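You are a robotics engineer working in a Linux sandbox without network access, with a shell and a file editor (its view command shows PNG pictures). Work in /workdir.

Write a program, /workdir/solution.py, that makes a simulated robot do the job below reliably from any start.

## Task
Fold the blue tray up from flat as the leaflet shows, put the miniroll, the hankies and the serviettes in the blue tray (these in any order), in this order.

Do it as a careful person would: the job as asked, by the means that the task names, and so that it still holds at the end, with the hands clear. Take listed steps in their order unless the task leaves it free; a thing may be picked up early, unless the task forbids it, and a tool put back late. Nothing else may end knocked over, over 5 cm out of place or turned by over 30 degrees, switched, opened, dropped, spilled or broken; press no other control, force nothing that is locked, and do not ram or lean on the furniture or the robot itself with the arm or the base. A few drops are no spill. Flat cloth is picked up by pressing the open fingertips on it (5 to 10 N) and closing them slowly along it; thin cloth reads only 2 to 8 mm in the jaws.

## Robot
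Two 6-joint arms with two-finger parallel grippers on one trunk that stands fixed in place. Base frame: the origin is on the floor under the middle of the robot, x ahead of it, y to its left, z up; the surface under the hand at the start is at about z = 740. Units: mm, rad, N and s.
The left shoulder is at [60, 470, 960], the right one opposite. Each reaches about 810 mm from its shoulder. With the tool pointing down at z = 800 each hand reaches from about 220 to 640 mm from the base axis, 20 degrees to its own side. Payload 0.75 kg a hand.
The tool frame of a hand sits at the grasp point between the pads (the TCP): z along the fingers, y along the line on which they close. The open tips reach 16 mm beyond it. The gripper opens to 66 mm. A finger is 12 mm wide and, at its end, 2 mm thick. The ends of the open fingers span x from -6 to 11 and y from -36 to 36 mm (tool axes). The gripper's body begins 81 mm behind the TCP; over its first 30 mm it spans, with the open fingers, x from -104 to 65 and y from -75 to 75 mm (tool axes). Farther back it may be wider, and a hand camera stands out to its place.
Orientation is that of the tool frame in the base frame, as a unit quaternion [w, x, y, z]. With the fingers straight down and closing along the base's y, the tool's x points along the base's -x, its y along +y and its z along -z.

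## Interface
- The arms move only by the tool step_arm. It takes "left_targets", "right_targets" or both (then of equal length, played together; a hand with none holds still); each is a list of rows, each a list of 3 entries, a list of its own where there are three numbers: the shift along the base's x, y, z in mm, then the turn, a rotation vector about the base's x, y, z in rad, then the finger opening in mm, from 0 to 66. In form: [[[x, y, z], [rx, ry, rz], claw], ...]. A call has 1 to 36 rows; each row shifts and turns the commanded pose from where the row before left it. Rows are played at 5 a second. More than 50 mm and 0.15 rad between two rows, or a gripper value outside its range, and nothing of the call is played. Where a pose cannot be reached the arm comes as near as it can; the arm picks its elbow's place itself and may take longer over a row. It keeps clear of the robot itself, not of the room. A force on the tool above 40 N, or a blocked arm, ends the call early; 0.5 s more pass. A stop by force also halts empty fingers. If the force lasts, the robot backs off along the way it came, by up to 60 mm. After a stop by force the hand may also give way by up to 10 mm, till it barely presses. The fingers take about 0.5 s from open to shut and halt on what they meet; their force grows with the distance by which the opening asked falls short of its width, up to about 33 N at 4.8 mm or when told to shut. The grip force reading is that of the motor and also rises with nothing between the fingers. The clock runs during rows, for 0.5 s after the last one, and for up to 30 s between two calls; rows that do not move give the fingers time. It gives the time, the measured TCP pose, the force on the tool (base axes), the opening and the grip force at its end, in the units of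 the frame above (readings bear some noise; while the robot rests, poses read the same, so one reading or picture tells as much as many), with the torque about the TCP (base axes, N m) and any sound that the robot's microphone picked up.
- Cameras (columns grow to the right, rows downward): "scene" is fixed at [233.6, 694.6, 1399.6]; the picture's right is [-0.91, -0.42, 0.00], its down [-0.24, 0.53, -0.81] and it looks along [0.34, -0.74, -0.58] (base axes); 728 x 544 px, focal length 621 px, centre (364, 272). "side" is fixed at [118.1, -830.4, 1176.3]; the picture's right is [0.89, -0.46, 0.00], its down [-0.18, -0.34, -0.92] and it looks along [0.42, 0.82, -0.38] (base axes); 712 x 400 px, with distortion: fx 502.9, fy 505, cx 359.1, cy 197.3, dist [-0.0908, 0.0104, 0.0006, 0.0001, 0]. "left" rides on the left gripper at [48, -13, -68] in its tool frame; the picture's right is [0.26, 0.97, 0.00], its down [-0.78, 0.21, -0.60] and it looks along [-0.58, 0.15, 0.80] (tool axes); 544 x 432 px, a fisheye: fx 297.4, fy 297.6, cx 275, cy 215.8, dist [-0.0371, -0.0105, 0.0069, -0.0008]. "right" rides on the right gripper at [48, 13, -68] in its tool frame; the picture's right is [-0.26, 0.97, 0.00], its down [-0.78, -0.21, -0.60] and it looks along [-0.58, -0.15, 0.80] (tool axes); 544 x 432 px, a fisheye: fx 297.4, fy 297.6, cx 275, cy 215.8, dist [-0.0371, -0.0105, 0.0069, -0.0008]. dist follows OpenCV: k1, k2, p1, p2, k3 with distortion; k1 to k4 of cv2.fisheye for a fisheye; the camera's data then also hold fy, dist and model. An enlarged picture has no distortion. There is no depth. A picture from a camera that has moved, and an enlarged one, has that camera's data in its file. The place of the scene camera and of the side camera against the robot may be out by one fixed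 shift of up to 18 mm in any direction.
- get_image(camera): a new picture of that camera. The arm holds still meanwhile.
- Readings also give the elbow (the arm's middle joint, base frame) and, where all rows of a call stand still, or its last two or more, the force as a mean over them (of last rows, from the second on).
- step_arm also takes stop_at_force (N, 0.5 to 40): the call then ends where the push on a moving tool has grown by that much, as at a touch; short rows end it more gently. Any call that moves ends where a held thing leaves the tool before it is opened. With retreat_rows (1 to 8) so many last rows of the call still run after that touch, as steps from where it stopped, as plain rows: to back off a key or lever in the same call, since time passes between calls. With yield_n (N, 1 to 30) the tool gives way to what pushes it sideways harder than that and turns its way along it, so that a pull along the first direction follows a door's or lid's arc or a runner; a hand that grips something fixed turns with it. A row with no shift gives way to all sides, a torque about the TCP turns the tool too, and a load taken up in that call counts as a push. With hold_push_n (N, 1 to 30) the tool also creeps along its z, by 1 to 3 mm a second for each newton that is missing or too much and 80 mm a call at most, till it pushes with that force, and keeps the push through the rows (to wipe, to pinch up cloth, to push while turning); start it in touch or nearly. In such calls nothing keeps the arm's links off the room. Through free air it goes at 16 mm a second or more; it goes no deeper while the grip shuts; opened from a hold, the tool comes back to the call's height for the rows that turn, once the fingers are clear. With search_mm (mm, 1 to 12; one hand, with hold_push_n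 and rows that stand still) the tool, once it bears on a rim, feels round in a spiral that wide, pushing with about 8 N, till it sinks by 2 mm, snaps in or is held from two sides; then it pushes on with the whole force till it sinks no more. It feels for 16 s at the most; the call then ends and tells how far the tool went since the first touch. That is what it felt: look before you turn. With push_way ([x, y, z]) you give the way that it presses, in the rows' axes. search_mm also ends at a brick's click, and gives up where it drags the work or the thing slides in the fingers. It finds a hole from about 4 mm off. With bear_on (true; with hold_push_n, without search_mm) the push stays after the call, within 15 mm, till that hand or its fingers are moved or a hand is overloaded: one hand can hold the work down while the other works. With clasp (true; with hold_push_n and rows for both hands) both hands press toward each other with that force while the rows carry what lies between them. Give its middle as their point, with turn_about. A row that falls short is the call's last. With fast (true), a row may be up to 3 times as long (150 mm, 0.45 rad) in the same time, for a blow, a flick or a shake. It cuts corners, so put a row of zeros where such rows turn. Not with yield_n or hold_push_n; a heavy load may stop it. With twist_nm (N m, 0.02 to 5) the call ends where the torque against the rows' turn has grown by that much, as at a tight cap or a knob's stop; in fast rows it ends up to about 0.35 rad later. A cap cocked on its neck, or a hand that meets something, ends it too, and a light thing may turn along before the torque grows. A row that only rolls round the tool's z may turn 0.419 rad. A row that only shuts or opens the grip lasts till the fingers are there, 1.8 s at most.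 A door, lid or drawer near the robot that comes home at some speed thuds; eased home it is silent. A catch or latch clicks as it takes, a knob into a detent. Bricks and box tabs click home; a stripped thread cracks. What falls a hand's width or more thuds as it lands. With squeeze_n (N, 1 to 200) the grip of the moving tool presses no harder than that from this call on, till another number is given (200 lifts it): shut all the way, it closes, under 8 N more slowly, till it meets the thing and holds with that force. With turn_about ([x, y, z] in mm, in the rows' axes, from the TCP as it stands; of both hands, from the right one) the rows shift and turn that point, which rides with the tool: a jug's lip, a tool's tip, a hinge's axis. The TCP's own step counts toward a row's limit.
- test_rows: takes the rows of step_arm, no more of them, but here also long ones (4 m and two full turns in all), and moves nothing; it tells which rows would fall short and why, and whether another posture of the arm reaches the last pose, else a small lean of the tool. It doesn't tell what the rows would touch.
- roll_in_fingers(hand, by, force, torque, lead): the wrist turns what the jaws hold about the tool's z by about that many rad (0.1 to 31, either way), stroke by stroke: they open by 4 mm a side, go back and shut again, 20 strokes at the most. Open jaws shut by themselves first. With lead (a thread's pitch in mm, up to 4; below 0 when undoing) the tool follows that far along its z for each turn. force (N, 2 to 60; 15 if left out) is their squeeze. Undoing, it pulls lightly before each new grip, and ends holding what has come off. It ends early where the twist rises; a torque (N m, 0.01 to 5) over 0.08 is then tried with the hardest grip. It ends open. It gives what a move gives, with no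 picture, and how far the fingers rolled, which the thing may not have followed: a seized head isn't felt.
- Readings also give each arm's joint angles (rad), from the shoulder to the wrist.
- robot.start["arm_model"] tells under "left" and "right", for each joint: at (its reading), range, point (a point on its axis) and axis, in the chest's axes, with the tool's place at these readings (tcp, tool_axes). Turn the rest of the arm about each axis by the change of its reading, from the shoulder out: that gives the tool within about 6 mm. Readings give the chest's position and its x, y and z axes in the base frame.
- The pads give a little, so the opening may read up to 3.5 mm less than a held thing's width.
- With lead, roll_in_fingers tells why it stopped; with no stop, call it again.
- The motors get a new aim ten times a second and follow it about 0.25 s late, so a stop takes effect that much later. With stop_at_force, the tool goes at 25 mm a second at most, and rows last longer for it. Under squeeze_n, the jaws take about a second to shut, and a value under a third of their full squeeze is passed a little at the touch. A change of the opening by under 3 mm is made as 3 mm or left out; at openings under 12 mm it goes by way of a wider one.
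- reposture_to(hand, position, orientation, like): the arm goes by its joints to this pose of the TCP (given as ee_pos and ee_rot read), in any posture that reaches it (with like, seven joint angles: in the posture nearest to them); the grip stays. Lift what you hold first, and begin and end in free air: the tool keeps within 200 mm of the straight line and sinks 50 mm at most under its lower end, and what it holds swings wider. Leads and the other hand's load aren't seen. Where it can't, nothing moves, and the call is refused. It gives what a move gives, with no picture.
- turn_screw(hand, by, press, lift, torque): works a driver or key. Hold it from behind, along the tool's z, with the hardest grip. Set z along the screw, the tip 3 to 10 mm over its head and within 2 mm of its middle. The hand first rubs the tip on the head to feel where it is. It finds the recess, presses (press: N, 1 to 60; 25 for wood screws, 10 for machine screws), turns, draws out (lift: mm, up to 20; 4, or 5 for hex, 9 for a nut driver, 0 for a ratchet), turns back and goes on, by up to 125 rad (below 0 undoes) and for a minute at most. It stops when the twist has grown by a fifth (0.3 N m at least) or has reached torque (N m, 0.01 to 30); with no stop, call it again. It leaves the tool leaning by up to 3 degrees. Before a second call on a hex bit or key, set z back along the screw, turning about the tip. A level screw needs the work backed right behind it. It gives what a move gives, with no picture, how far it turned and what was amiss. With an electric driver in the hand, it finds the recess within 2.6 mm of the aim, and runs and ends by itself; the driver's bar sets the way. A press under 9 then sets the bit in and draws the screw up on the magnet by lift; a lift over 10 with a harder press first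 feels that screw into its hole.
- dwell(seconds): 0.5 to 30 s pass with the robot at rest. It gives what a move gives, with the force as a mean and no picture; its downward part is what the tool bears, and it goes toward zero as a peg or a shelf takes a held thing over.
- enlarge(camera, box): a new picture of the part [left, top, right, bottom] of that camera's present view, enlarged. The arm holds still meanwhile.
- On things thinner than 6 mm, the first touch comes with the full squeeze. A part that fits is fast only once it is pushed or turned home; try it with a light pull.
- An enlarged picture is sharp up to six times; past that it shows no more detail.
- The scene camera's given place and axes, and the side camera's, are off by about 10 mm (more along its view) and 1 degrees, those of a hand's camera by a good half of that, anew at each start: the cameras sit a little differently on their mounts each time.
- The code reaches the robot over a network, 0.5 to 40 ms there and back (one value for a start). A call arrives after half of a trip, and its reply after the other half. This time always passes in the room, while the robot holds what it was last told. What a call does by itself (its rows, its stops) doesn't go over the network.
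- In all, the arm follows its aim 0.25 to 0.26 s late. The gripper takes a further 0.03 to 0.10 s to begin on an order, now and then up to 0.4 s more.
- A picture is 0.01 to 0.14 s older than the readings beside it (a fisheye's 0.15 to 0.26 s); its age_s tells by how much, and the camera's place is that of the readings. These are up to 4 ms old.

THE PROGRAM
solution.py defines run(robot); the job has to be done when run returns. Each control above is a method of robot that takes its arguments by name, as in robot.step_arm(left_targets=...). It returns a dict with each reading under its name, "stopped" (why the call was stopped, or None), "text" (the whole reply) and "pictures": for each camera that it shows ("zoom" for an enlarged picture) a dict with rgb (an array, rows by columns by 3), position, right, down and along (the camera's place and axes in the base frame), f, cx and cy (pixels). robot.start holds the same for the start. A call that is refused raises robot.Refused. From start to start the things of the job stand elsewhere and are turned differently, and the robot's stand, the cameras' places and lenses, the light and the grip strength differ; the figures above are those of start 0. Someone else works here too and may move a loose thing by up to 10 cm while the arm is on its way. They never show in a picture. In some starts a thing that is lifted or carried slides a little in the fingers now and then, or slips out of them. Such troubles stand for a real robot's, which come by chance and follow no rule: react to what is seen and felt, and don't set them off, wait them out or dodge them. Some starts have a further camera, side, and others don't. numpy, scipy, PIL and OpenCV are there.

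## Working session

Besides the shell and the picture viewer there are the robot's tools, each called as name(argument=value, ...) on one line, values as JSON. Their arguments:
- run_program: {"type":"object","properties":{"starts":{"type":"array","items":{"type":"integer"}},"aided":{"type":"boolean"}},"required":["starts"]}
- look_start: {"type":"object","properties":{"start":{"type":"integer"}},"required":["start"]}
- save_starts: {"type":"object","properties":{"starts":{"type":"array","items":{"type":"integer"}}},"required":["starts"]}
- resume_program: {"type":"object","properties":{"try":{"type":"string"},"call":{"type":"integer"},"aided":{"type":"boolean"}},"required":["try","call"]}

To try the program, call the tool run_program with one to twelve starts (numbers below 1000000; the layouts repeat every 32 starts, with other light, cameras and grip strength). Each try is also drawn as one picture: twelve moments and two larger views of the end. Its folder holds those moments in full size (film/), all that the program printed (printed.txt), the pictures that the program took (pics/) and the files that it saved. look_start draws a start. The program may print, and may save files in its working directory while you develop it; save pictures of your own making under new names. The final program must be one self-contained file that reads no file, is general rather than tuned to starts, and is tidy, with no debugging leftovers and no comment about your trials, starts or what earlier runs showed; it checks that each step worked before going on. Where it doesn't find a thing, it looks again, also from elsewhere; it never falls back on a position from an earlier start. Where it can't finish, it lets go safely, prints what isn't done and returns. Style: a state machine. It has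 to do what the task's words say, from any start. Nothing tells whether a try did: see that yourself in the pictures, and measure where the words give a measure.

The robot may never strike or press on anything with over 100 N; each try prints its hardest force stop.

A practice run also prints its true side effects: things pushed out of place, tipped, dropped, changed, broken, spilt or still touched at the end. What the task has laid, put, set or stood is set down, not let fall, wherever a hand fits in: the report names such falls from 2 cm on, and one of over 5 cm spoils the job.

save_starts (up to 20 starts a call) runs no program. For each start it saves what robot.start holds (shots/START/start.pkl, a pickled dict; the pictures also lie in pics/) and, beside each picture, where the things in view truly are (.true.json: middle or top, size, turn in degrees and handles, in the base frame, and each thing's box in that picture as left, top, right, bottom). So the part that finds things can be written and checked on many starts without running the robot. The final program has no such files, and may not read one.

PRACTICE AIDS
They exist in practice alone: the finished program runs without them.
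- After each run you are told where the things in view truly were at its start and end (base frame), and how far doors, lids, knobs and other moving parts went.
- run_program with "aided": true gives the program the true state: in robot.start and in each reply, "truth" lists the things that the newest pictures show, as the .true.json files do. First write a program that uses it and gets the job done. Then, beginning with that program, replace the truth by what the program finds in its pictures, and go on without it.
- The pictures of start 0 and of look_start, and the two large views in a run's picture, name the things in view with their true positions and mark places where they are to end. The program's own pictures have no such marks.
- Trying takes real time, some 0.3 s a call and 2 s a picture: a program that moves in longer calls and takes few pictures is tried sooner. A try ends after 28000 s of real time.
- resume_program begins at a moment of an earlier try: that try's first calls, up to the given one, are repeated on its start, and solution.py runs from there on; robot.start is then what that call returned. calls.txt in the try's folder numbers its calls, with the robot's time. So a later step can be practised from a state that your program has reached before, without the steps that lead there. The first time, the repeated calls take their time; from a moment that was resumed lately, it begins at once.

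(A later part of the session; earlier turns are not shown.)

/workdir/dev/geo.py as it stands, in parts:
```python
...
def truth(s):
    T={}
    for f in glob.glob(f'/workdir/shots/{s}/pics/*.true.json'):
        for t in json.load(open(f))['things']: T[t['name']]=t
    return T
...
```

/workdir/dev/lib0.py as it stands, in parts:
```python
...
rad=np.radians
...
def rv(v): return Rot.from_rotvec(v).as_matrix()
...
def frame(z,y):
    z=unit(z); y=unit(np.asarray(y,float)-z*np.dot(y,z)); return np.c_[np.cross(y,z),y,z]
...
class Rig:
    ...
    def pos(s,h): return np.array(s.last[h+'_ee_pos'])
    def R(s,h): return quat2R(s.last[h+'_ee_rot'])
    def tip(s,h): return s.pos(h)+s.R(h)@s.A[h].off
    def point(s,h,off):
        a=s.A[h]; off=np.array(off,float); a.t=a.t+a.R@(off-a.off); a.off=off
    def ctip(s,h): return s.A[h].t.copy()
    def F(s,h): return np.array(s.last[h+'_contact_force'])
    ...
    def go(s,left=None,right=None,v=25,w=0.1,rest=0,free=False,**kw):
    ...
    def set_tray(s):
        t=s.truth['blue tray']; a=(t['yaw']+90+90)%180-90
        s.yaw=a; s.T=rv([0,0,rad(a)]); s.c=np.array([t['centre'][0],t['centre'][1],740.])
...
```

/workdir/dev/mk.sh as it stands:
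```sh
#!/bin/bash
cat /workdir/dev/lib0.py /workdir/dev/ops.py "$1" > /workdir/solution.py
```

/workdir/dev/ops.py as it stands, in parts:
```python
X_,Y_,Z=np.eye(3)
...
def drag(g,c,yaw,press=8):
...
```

View /workdir/start0/pics/000_scene.png

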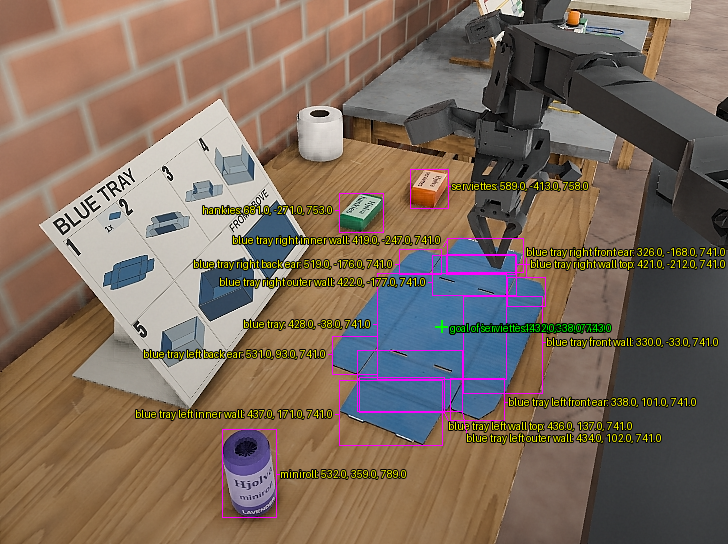

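```bash
cd /workdir && ls runs runs/026* runs/026*/pics; ls shots/0 shots/0/*; cat shots/0/*scene*.true.json | head -c 6000; cat dev/geo.py dev/mont.py dev/lay.py
```

```text
runs:
003_start0
004_start0
005_start0
006_start0
007_start0
008_start0
009_start0
010_start0
011_start0
012_start0
013_start0
014_start0
015_start0
016_start0
017_start0
018_start0
019_start0
020_start0
021_start0
022_start0
023_start0
024_start0
025_start0
026_start0

runs/026_start0:
calls.txt
film
film.png
pics
printed.txt
solution.py

runs/026_start0/pics:
000_left.json
000_left.png
000_right.json
000_right.png
000_scene.json
000_scene.png
000_side.json
000_side.png
100_zoom.json
100_zoom.png
118_zoom.json
118_zoom.png
129_zoom.json
129_zoom.png
130_zoom.json
130_zoom.png
shots/0/start.pkl

shots/0:
pics
start.pkl

shots/0/pics:
000_left.json
000_left.png
000_left.true.json
000_right.json
000_right.png
000_right.true.json
000_scene.json
000_scene.png
000_scene.true.json
000_side.json
000_side.png
000_side.true.json
import numpy as np, cv2, pickle, json, glob
def project(c,P):
    d=np.asarray(P,float)-c['position']
    x,y,z=d@c['right'],d@c['down'],d@c['along']
    f=c['f']; fy=c.get('fy',f); m=c.get('model')
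    if m=='fisheye':
        r=np.hypot(x,y); th=np.arctan2(r,z); k=c['dist']; t2=th*th
        s=th*(1+t2*(k[0]+t2*(k[1]+t2*(k[2]+t2*k[3]))))/np.maximum(r,1e-9)
        a,b=x*s,y*s
    else:
        z=np.where(z>1,z,np.nan); a,b=x/z,y/z
        if m=='radial':
            k1,k2,p1,p2,k3=c['dist']; r2=a*a+b*b; g=1+r2*(k1+r2*(k2+r2*k3))
            a,b=a*g+2*p1*a*b+p2*(r2+2*a*a),b*g+p1*(r2+2*b*b)+2*p2*a*b
    return np.stack([c['cx']+f*a,c['cy']+fy*b],-1)
def ortho(c,z,x0,x1,y0,y1,s=1.):
    # up = +x, left = +y
    X,Y=np.meshgrid(np.arange(x1,x0,-s),np.arange(y1,y0,-s),indexing='ij')
    uv=np.nan_to_num(project(c,np.stack([X,Y,np.full_like(X,z)],-1)),nan=-9).astype(np.float32)
    return cv2.remap(np.ascontiguousarray(c['rgb']),uv[...,0],uv[...,1],cv2.INTER_LINEAR)
def start(s): return pickle.load(open(f'/workdir/shots/{s}/start.pkl','rb'))
def truth(s):
    T={}
    for f in glob.glob(f'/workdir/shots/{s}/pics/*.true.json'):
        for t in json.load(open(f))['things']: T[t['name']]=t
    return T
def loadpic(f):
    c=json.load(open(f[:-4]+'.json'))
    for k in ('position','right','down','along'): c[k]=np.array(c[k])
    c['rgb']=cv2.imread(f)[...,::-1].copy(); return c
import sys,glob,os
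from PIL import Image,ImageDraw
# mont.py run [cols] [width] [pattern/indices]
run=sys.argv[1]
if run=='last': run=sorted(glob.glob('/workdir/runs/*'))[-1]
elif not os.path.isdir(run): run=sorted(glob.glob('/workdir/runs/%s*'%run))[-1]
cols=int(sys.argv[2]) if len(sys.argv)>2 else 3
w=int(sys.argv[3]) if len(sys.argv)>3 else 480
fs=[f for f in sorted(glob.glob(run+'/pics/*.png')) if '/000_' not in f]
if len(sys.argv)>4:
    a=sys.argv[4]
    if a=='film': fs=sorted(glob.glob(run+'/film/*.png'))
    elif ':' in a: fs=eval('fs[%s]'%a)
    elif a[0].isdigit() or a[0]=='-': fs=[fs[int(i)] for i in a.split(',')]
    else: fs=[f for f in fs if a in os.path.basename(f)]
    if len(sys.argv)>5: fs=eval('fs[%s]'%sys.argv[5])
ims=[Image.open(f).convert('RGB') for f in fs]
h=max(int(w*i.size[1]/i.size[0]) for i in ims)
M=Image.new('RGB',(cols*w,h*((len(ims)+cols-1)//cols)))
for k,(f,i) in enumerate(zip(fs,ims)):
    i=i.resize((w,int(w*i.size[1]/i.size[0])),Image.LANCZOS); ImageDraw.Draw(i).text((3,3),os.path.basename(f)[:-4],fill=(255,255,0))
    M.paste(i,((k%cols)*w,(k//cols)*h))
M.save('/workdir/my/m.png'); print(run,len(ims),M.size)
import sys; sys.path.insert(0,'dev')
from geo import *
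T=truth(0)
for k,t in T.items(): print(k,{a:b for a,b in t.items() if a not in('name','box')})
ims=[]
for s in range(32):
    S=start(s); T=truth(s)
    best=None
    c=S['pictures']['scene']
    im=ortho(c,740,100,850,-620,620,4.)
    im=im.copy()
    def px(x,y): return (int((620-y)/4),int((850-x)/4))
    for n,col in (('miniroll',(255,0,255)),('hankies',(0,255,0)),('serviettes',(255,128,0))):
        if n in T:
            p=T[n]['centre']; cv2.circle(im,px(p[0],p[1]),10,col,1)
    xc=400
    pts=[(-130,-165),(-66,-165),(-66,-243),(66,-243),(66,-165),(130,-165),(130,165),(66,165),(66,243),(-66,243),(-66,165),(-130,165)]
    cv2.polylines(im,[np.array([px(xc+a,b) for a,b in pts])],True,(255,255,0),1)
    cv2.putText(im,str(s),(3,14),0,.5,(255,255,0),1)
    ims.append(im)
M=np.vstack([np.hstack(ims[i*4:i*4+4]) for i in range(8)])
cv2.imwrite('my/lay.png',M[...,::-1]); print(M.shape)cat: 'shots/0/*scene*.true.json': No such file or directory
```

```bash
cd /workdir && cat runs/025*/printed.txt | cut -c1-200 | head -70; echo ------; cat runs/026*/printed.txt | cut -c1-200 | head -40; python3 - <<'E'
import sys; sys.path.insert(0,'dev')
from geo import *
T=truth(0)
for k,t in T.items(): print(k,{a:b for a,b in t.items() if a not in('name','box')})
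E
```

```text
slide  7.0/10 -0.4/4 [-126.4  -60.5   -3. ] [-125.5  -60.    -3. ]
 3.3] q0.80 | -3.4 z[-1.3  2.6] q0.69 | -2.8 z[-1.4  1.6] q0.25 | -2.2 z[-1.2  1.5] q-0.89
N15 p20 b3 shut t=19 r tip[-59.2 -59.1   1.5] err[-0.7  1.4  2. ] F[-4.7 -5.  25.2] w65   | [432.0, -37.0, 742.0] -92.0 t0

   3.7 w65.1 f15 F-11,24 fw=6.5 
   7.3 w64.8 f15 F-12,25 fw=10.5 
   11.2 w64.8 f15 F-12,24 fw=14.6 
   14.9 w64.5 f14 F-15,26 fw=18.6 
   18.9 w64.5 f12 F-14,27 fw=22.8 
   22.9 w60.8 f15 F-14,27 fw=25.5 
back t=30 r tip[-61.6 -58.3   1.5] err[-3.2  2.2  2. ] F[ 3.6  8.  12.9] w66  fw=7.1 | [434.0, -36.0, 742.0] -92.0 t0
N15 p20 b3 shut t=36 r tip[-60.8 -59.    1.8] err[-2.3  1.5  2.3] F[ 4.8  9.8 11.2] w60  fw=7.1 | [433.0, -37.0, 742.0] -92.0 t1

   3.6 w60.1 f16 F-12,25 fw=11.8 
   7.5 w60.1 f15 F-13,24 fw=15.9 
   10.8 w60.1 f15 F-11,23 fw=19.2 
   14.6 w60.1 f15 F-12,23 fw=23.0 
   18.7 w60.1 f15 F-13,24 fw=27.1 
   22.2 w60.1 f15 F-12,24 fw=30.6 
   26.2 w59.5 f13 F-12,25 fw=34.7 
   29.8 w59.5 f14 F-13,25 fw=38.4 
   33.6 w59.5 f14 F-14,26 fw=42.2 
   37.8 w59.5 f14 F-16,28 fw=46.4 
creased t=49  fw=17.8 | [436.0, -35.0, 742.0] -90.0 t0
slide  7.0/9 3.1/-2 -7.3/-2 [120.3 -70.7  -3. ] [120.4 -75.   -3. ]
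 3.3] q0.45 | -2.8 z[-0.7  2.6] q0.46 | -2.2 z[-0.6  1.9] q0.11 | -1.6 z[-0.5  1.8] q-0.74
N15 p24 b6 shut t=65 r tip[ 49.7 -73.8   1.6] err[-2.6 -3.1  2.8] F[-1.4 -0.8 22.4] w62  fw=17.8 | [424.0, -35.0, 742.0] -94.0 t0

   2.6 w45.3 f0 F-12,22 fw=17.8 
back t=71 r tip[ 50.4 -73.9   1.7] err[-1.9 -3.2  2.8] F[-16.6 -10.3  29.8] w66  fw=17.8 | [420.0, -35.0, 742.0] -94.0 t0
N15 p24 b6 shut t=76 r tip[ 50.2 -72.7   1.8] err[-2.1 -2.   2.9] F[-7.7 -4.9 32.3] w59  fw=17.8 | [423.0, -34.0, 742.0] -94.0 t0

   2.0 w44.6 f0 F-11,24 fw=17.8 
creased t=82  fw=17.8 | [416.0, -32.0, 741.0] -94.0 t0
------
drag0 t=8 l tip[ -2.4 142.1   2.2] err[-2.4  2.1  1.7] F[-5.9  4.5 18. ] w0 r tip[  -0.2 -141.     2.8] err[-0.2 -1.   2.3] F[-9.  -6.3 19.8] w0   | [429.0, -38.0, 741.0] -92.0 t0
drag1 t=9 l tip[-18.2 138.7   2.6] err[9.4 6.6 2.1] F[ 9.8 -5.2  4.3] w0 r tip[ -13.7 -147.2    3.3] err[4.2 0.5 2.8] F[6.5 5.8 2.3] w0   | [417.0, -41.0, 741.0] -92.0 t0
drag2 t=10 l tip[-24.1 136.9   2.6] err[12.9 11.4  2.1] F[10.3 -1.6  5.3] w0 r tip[ -16.6 -149.3    2.9] err[ 5.5 -1.1  2.4] F[6.1 3.1 2. ] w0   | [413.0, -42.0, 741.0] -91.0 t0
drag2 t=11 l tip[-29.3 130.5   2.8] err[11.2  9.8  2.3] F[-2.9  8.9  8. ] w0 r tip[ -16.9 -149.7    2.9] err[ 6.4 -3.1  2.4] F[6.5 2.2 3. ] w0   | [412.0, -42.0, 742.0] -91.0 t0
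dragged t=14   | [411.0, -43.0, 742.0] -91.0 t0
slide  6.0/8 3.3/-1 1.5/-0 -0.7/-2 [127. -87.  -3.] [123. -85.  -3.]
  4.2] q0.65 | -4.0 z[-0.9  3.4] q0.36 | -3.4 z[-0.5  3. ] q0.36 | -2.8 z[-0.4  2.6] q0.36
N15 p22 b5 shut t=31 r tip[ 62.5 -86.7   2.3] err[3.3 0.3 2.1] F[ 9.2  7.1 14.8] w60   | [409.0, -42.0, 742.0] -92.0 t0

   2.2 w59.2 f16 F-13,16 bw=4.5 
   9.7 w59.2 f16 F-10,17 bw=12.0 
   17.8 w58.9 f16 F-10,20 bw=20.2 
back t=40 r tip[ 56.3 -86.1   1.8] err[-2.8  0.9  1.6] F[-18.3 -13.   26.8] w65  bw=2.6 | [402.0, -39.0, 742.0] -94.0 t0
N15 p22 b5 shut t=46 r tip[ 57.9 -85.3   1.8] err[-1.3  1.7  1.6] F[-5.6 -4.2 26.3] w57  bw=3.2 | [405.0, -39.0, 745.0] -94.0 t3

   2.2 w57.0 f15 F-12,17 bw=4.8 
   10.0 w56.7 f14 F-12,18 bw=12.2 
   17.7 w46.2 f0 F-8,17 bw=2.3 
creased t=54  bw=3.4 | [398.0, -37.0, 741.0] -95.0 t0
slide  6.0/8 5.8/9 5.6/11 5.6/14 5.5/14 5.4/16 5.3/16 [-135.   -51.2   -3. ] [-110.5  -50.    -3. ]
 ] q-0.76 | -3.4 z[-3.1  1.2] q-0.90 | -3.9 z[-3.4  1.3] q-0.27 | -4.4 z[-3.9  1.4] q-0.09
N15 p20 b3 shut t=72 r tip[-71.1 -49.7   1.4] err[-3.9  1.5 -0.7] F[-0.7  2.2 12.6] w63  bw=3.5 | [396.0, -34.0, 742.0] -95.0 t0

   3.4 w60.1 f16 F-10,22 fw=6.1 bw=3.5 
   11.0 w60.1 f16 F-11,23 fw=13.7 bw=3.5 
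   18.3 w43.7 f0 F-3,16 bw=3.5 
back t=81 r tip[-66.  -52.7   2.1] err[ 1.2 -1.5 -0. ] F[ 2.7  1.5 16.4] w65  fw=2.0 bw=3.5 | [401.0, -33.0, 741.0] -94.0 t0
N15 p20 b3 shut t=84 r tip[-73.8 -51.9   1.9] err[-6.5 -0.7 -0.2] F[-1.6 -1.  15.9] w48  fw=1.7 bw=3.6 | [396.0, -32.0, 743.0] -94.0 t1

   3.3 w48.0 f10 F-10,22 fw=6.3 bw=3.6 
creased t=89  fw=2.0 bw=3.9 | [409.0, -27.0, 741.0] -92.0 t0
hold t=99 l tip[29.1 16.5  3.6] err[ 4.1 -3.5  0.8] F[-0.9  0.5 15.2] w0  fw=2.0 bw=3.9 | [409.0, -27.0, 741.0] -92.0 t0
sweep45 t=107 r tip[-100.3  -59.2   35.3] err[ 0.1  0.8 -0.1] F[ 0.6 -0.7 -5.8] w0  fw=2.0 bw=3.9 | [409.0, -27.0, 741.0] -92.0 t0
sweep90 t=109 r tip[-66.7 -59.5  45.7] err[-0.2  0.5 -0.7] F[-4.7 -5.8  1.7] w0  fw=2.0 bw=3.9 | [409.0, -27.0, 741.0] -92.0 t0
sweep135 t=111 r tip[-34.8 -59.6  32.9] err[-0.1  0.4 -0.3] F[-6.4 -5.3  1.3] w0  fw=2.0 bw=3.9 | [409.0, -27.0, 741.0] -92.0 t0
sweepend t=113 r tip[-21.5 -58.1   7.4] err[ 0.4  1.9 -0.3] F[-4.7 -5.3  3.1] w0  fw=2.0 bw=3.9 | [409.0, -27.0, 741.0] -92.0 t0
swept t=116  fw=2.0 bw=3.9 | [409.0, -27.0, 741.0] -92.0 t0
hold t=126 l tip[-26.3   9.8   3.1] err[ 1.7 -0.2  0.8] F[-1.5  1.  16.8] w0  fw=2.0 bw=3.9 | [408.0, -27.0, 741.0] -92.0 t0
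sweep45 t=134 r tip[103.6 -75.1  34.2] err[ 3.2 -0.1 -1.2] F[12.2  7.3 -4.6] w0  fw=2.0 bw=6.2 | [408.0, -27.0, 741.0] -92.0 t0
sweep90 t=136 r tip[ 70.2 -76.8  48.5] err[ 3.7 -1.8  2.1] F[10.7  7.2 -3.8] w0  fw=2.0 bw=6.2 | [408.0, -27.0, 741.0] -92.0 t0
blue tray {'centre': [428.0, -38.0, 741.0], 'size': [216.0, 133.0, 3.0], 'yaw': -92.0, 'tilt': 0, 'foot_top_z': [740.0, 743.0]}
miniroll {'centre': [532.0, 359.0, 789.0], 'size': [52.0, 52.0, 98.0], 'yaw': -37.0, 'tilt': 0, 'foot_top_z': [740.0, 838.0]}
blue tray inside {'top': [432.0, -38.0, 743.0], 'size': [172.0, 106.0], 'yaw': -92.0}
hankies {'centre': [681.0, -271.0, 753.0], 'size': [105.0, 50.0, 26.0], 'yaw': 89.0, 'tilt': 0, 'foot_top_z': [740.0, 766.0]}
serviettes {'centre': [589.0, -413.0, 758.0], 'size': [100.0, 52.0, 36.0], 'yaw': 93.0, 'tilt': 0, 'foot_top_z': [740.0, 776.0]}
blue tray left front ear {'centre': [338.0, 101.0, 741.0], 'handles': [[343.0, 126.0, 741.0]], 'moves': 'turns', 'axis': [1.0, -0.04, 0.0], 'pivot': [334.0, 71.0, 741.0], 'now': 0.0, 'shut_open': [90.0, 0.0]}
blue tray right wall top {'centre': [421.0, -212.0, 741.0], 'moves': 'turns', 'axis': [-1.0, 0.04, 0.0], 'pivot': [421.0, -209.0, 741.0], 'now': 0.0, 'shut_open': [90.0, 0.0]}
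blue tray right front ear {'centre': [326.0, -168.0, 741.0], 'handles': [[329.0, -193.0, 741.0]], 'moves': 'turns', 'axis': [-1.0, 0.04, 0.0], 'pivot': [325.0, -138.0, 741.0], 'now': 0.0, 'shut_open': [90.0, 0.0]}
blue tray right outer wall {'centre': [422.0, -177.0, 741.0], 'moves': 'turns', 'axis': [-1.0, 0.04, 0.0], 'pivot': [424.0, -146.0, 741.0], 'now': 0.0, 'shut_open': [90.0, 0.0]}
blue tray left wall top {'centre': [436.0, 137.0, 741.0], 'moves': 'turns', 'axis': [1.0, -0.04, 0.0], 'pivot': [436.0, 134.0, 741.0], 'now': 0.0, 'shut_open': [90.0, 0.0]}
blue tray right inner wall {'centre': [419.0, -247.0, 741.0], 'handles': [[418.0, -270.0, 741.0]], 'moves': 'turns', 'axis': [-1.0, 0.04, 0.0], 'pivot': [421.0, -216.0, 741.0], 'now': 0.0, 'shut_open': [90.0, 0.0]}
blue tray left outer wall {'centre': [434.0, 102.0, 741.0], 'moves': 'turns', 'axis': [1.0, -0.04, 0.0], 'pivot': [433.0, 71.0, 741.0], 'now': 0.0, 'shut_open': [90.0, 0.0]}
blue tray left inner wall {'centre': [437.0, 171.0, 741.0], 'handles': [[438.0, 195.0, 741.0]], 'moves': 'turns', 'axis': [1.0, -0.04, 0.0], 'pivot': [436.0, 140.0, 741.0], 'now': 0.0, 'shut_open': [90.0, 0.0]}
blue tray front wall {'centre': [330.0, -33.0, 741.0], 'moves': 'turns', 'axis': [0.04, 1.0, 0.0], 'pivot': [362.0, -35.0, 741.0], 'now': 0.0, 'shut_open': [90.0, 0.0]}
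blue tray right back ear {'centre': [519.0, -176.0, 741.0], 'handles': [[514.0, -201.0, 741.0]], 'moves': 'turns', 'axis': [-1.0, 0.04, 0.0], 'pivot': [522.0, -147.0, 741.0], 'now': 0.0, 'shut_open': [90.0, 0.0]}
blue tray left back ear {'centre': [531.0, 93.0, 741.0], 'handles': [[528.0, 118.0, 741.0]], 'moves': 'turns', 'axis': [1.0, -0.04, 0.0], 'pivot': [532.0, 63.0, 741.0], 'now': 0.0, 'shut_open': [90.0, 0.0]}
```

```bash
cd /workdir && cat >> dev/ops.py <<'E'
def crease2(g,h,E,az,xh,name,N=15,press=22,gap=8,bias=4,top=45,r0=-8):
    P=g.P; D=g.T@np.array([np.cos(rad(az)),np.sin(rad(az)),0]); E=P(E[0],E[1],0)
    R0=g.T@frame(-Z,np.cross(-Z,xh)); sg=np.sign(R0[:,1]@D); ax=np.cross(Z,D)
    RR=lambda a: rv(ax*rad(a))@R0
    oa,ob=np.array([-4,-sg*33,16]),np.array([-4,sg*33,16])
    ang=lambda: g.truth['blue tray '+name]['now']
    g.point(h,oa); A=E-D*gap; r=r0
    t=g.ctip(h); top_=max(t[2],820)
    g.go(**{h:[([t[0],t[1],top_],),([A[0],A[1],top_],RR(r),66,[0,0,0]),(A+Z*25,)]},v=35,w=.14,free=True)
    g.go(**{h:[(A+Z*9,)]},free=True,v=6)
    g.go(**{h:[(A-Z*3,)]},v=2); t0=g.tip(h); o='%s a0=%.1f z%.1f slide'%(name,ang(),t0[2]-740)
    for i in range(5):
        left=gap+4-(g.tip(h)-t0)@D; o+=' %.1f/%.0f'%(left,g.F(h)[2])
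        if left<1.5: break
        g.go(**{h:[(g.ctip(h)+D*min(left,4 if i else 12),)]},v=3)
    t1=g.tip(h)
    g.go(**{h:[(None,None,None,-Z*press/2)]},rest=1)
    zs=lambda: np.array([(g.pos(h)+g.R(h)@o)[2]-740 for o in (oa,ob)])
    tq=lambda: np.array(g.last[h+'_ft_torque'])@ax
    o+=' press %.1f F%.0f,%.0f |'%((g.tip(h)-t1)@D,g.F(h)@D,g.F(h)[2]); q0=None
    for i in range(20):
        z0=zs(); r+=1.5 if z0[1]-z0[0]>7 else .6
        g.go(**{h:[(None,RR(r))]}); z1=zs()
        if q0 is None: q0=tq(); zA=z1[0]
        elif tq()<-.05 or z1[0]>zA+.5: break
    o+=' r%.1f dA%.1f q%.2f>%.2f x%.1f F%.0f,%.0f'%(r,z1[0]-zA,q0,tq(),(g.tip(h)-t1)@D,g.F(h)@D,g.F(h)[2])
    g.point(h,ob)
    g.go(**{h:[(None,None,45)]},squeeze_n=N); o+=' | w%.1f'%g.last[h+'_grip_width']
    g.go(**{h:[(None,RR(r+2),None,-Z*press/2+D*bias)]},w=.02); o+=' w%.1f'%g.last[h+'_grip_width']
    for a in (10,20,30,top):
        g.go(**{h:[(None,RR(a))]},w=.08); o+=' [%d w%.1f F%.0f,%.0f a%.1f]'%(a,g.last[h+'_grip_width'],g.F(h)@D,g.F(h)[2],ang())
        if g.last[h+'_grip_width']<50: break
    g.go(**{h:[(None,None,66,[0,0,0])]},squeeze_n=200)
    g.go(**{h:[(g.ctip(h)+Z*8,),(g.ctip(h)+Z*90,RR(5))]},v=20); g.set_tray(); print(o,'-> %.1f t=%.0f'%(ang(),g.last['t']),g.c[:2],g.yaw)
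    return ang()
E
cat > dev/e9.py <<'E'
def run(robot):
    g=Rig(robot); g.set_tray()
    g.go(left=[(g.P(0,260,200),)])
    for i in range(3):
        if crease2(g,'right',(-130.5,-50),0,Y_,'front wall')>14: break
    drag(g,(385,-45),0)
    g.go(left=[(g.P(0,260,200),)])
    for i in range(3):
        if crease2(g,'right',(130.5,-80),180,Y_,'back wall')>14: break
E
dev/mk.sh dev/e9.py
```

```text
(no output)
```

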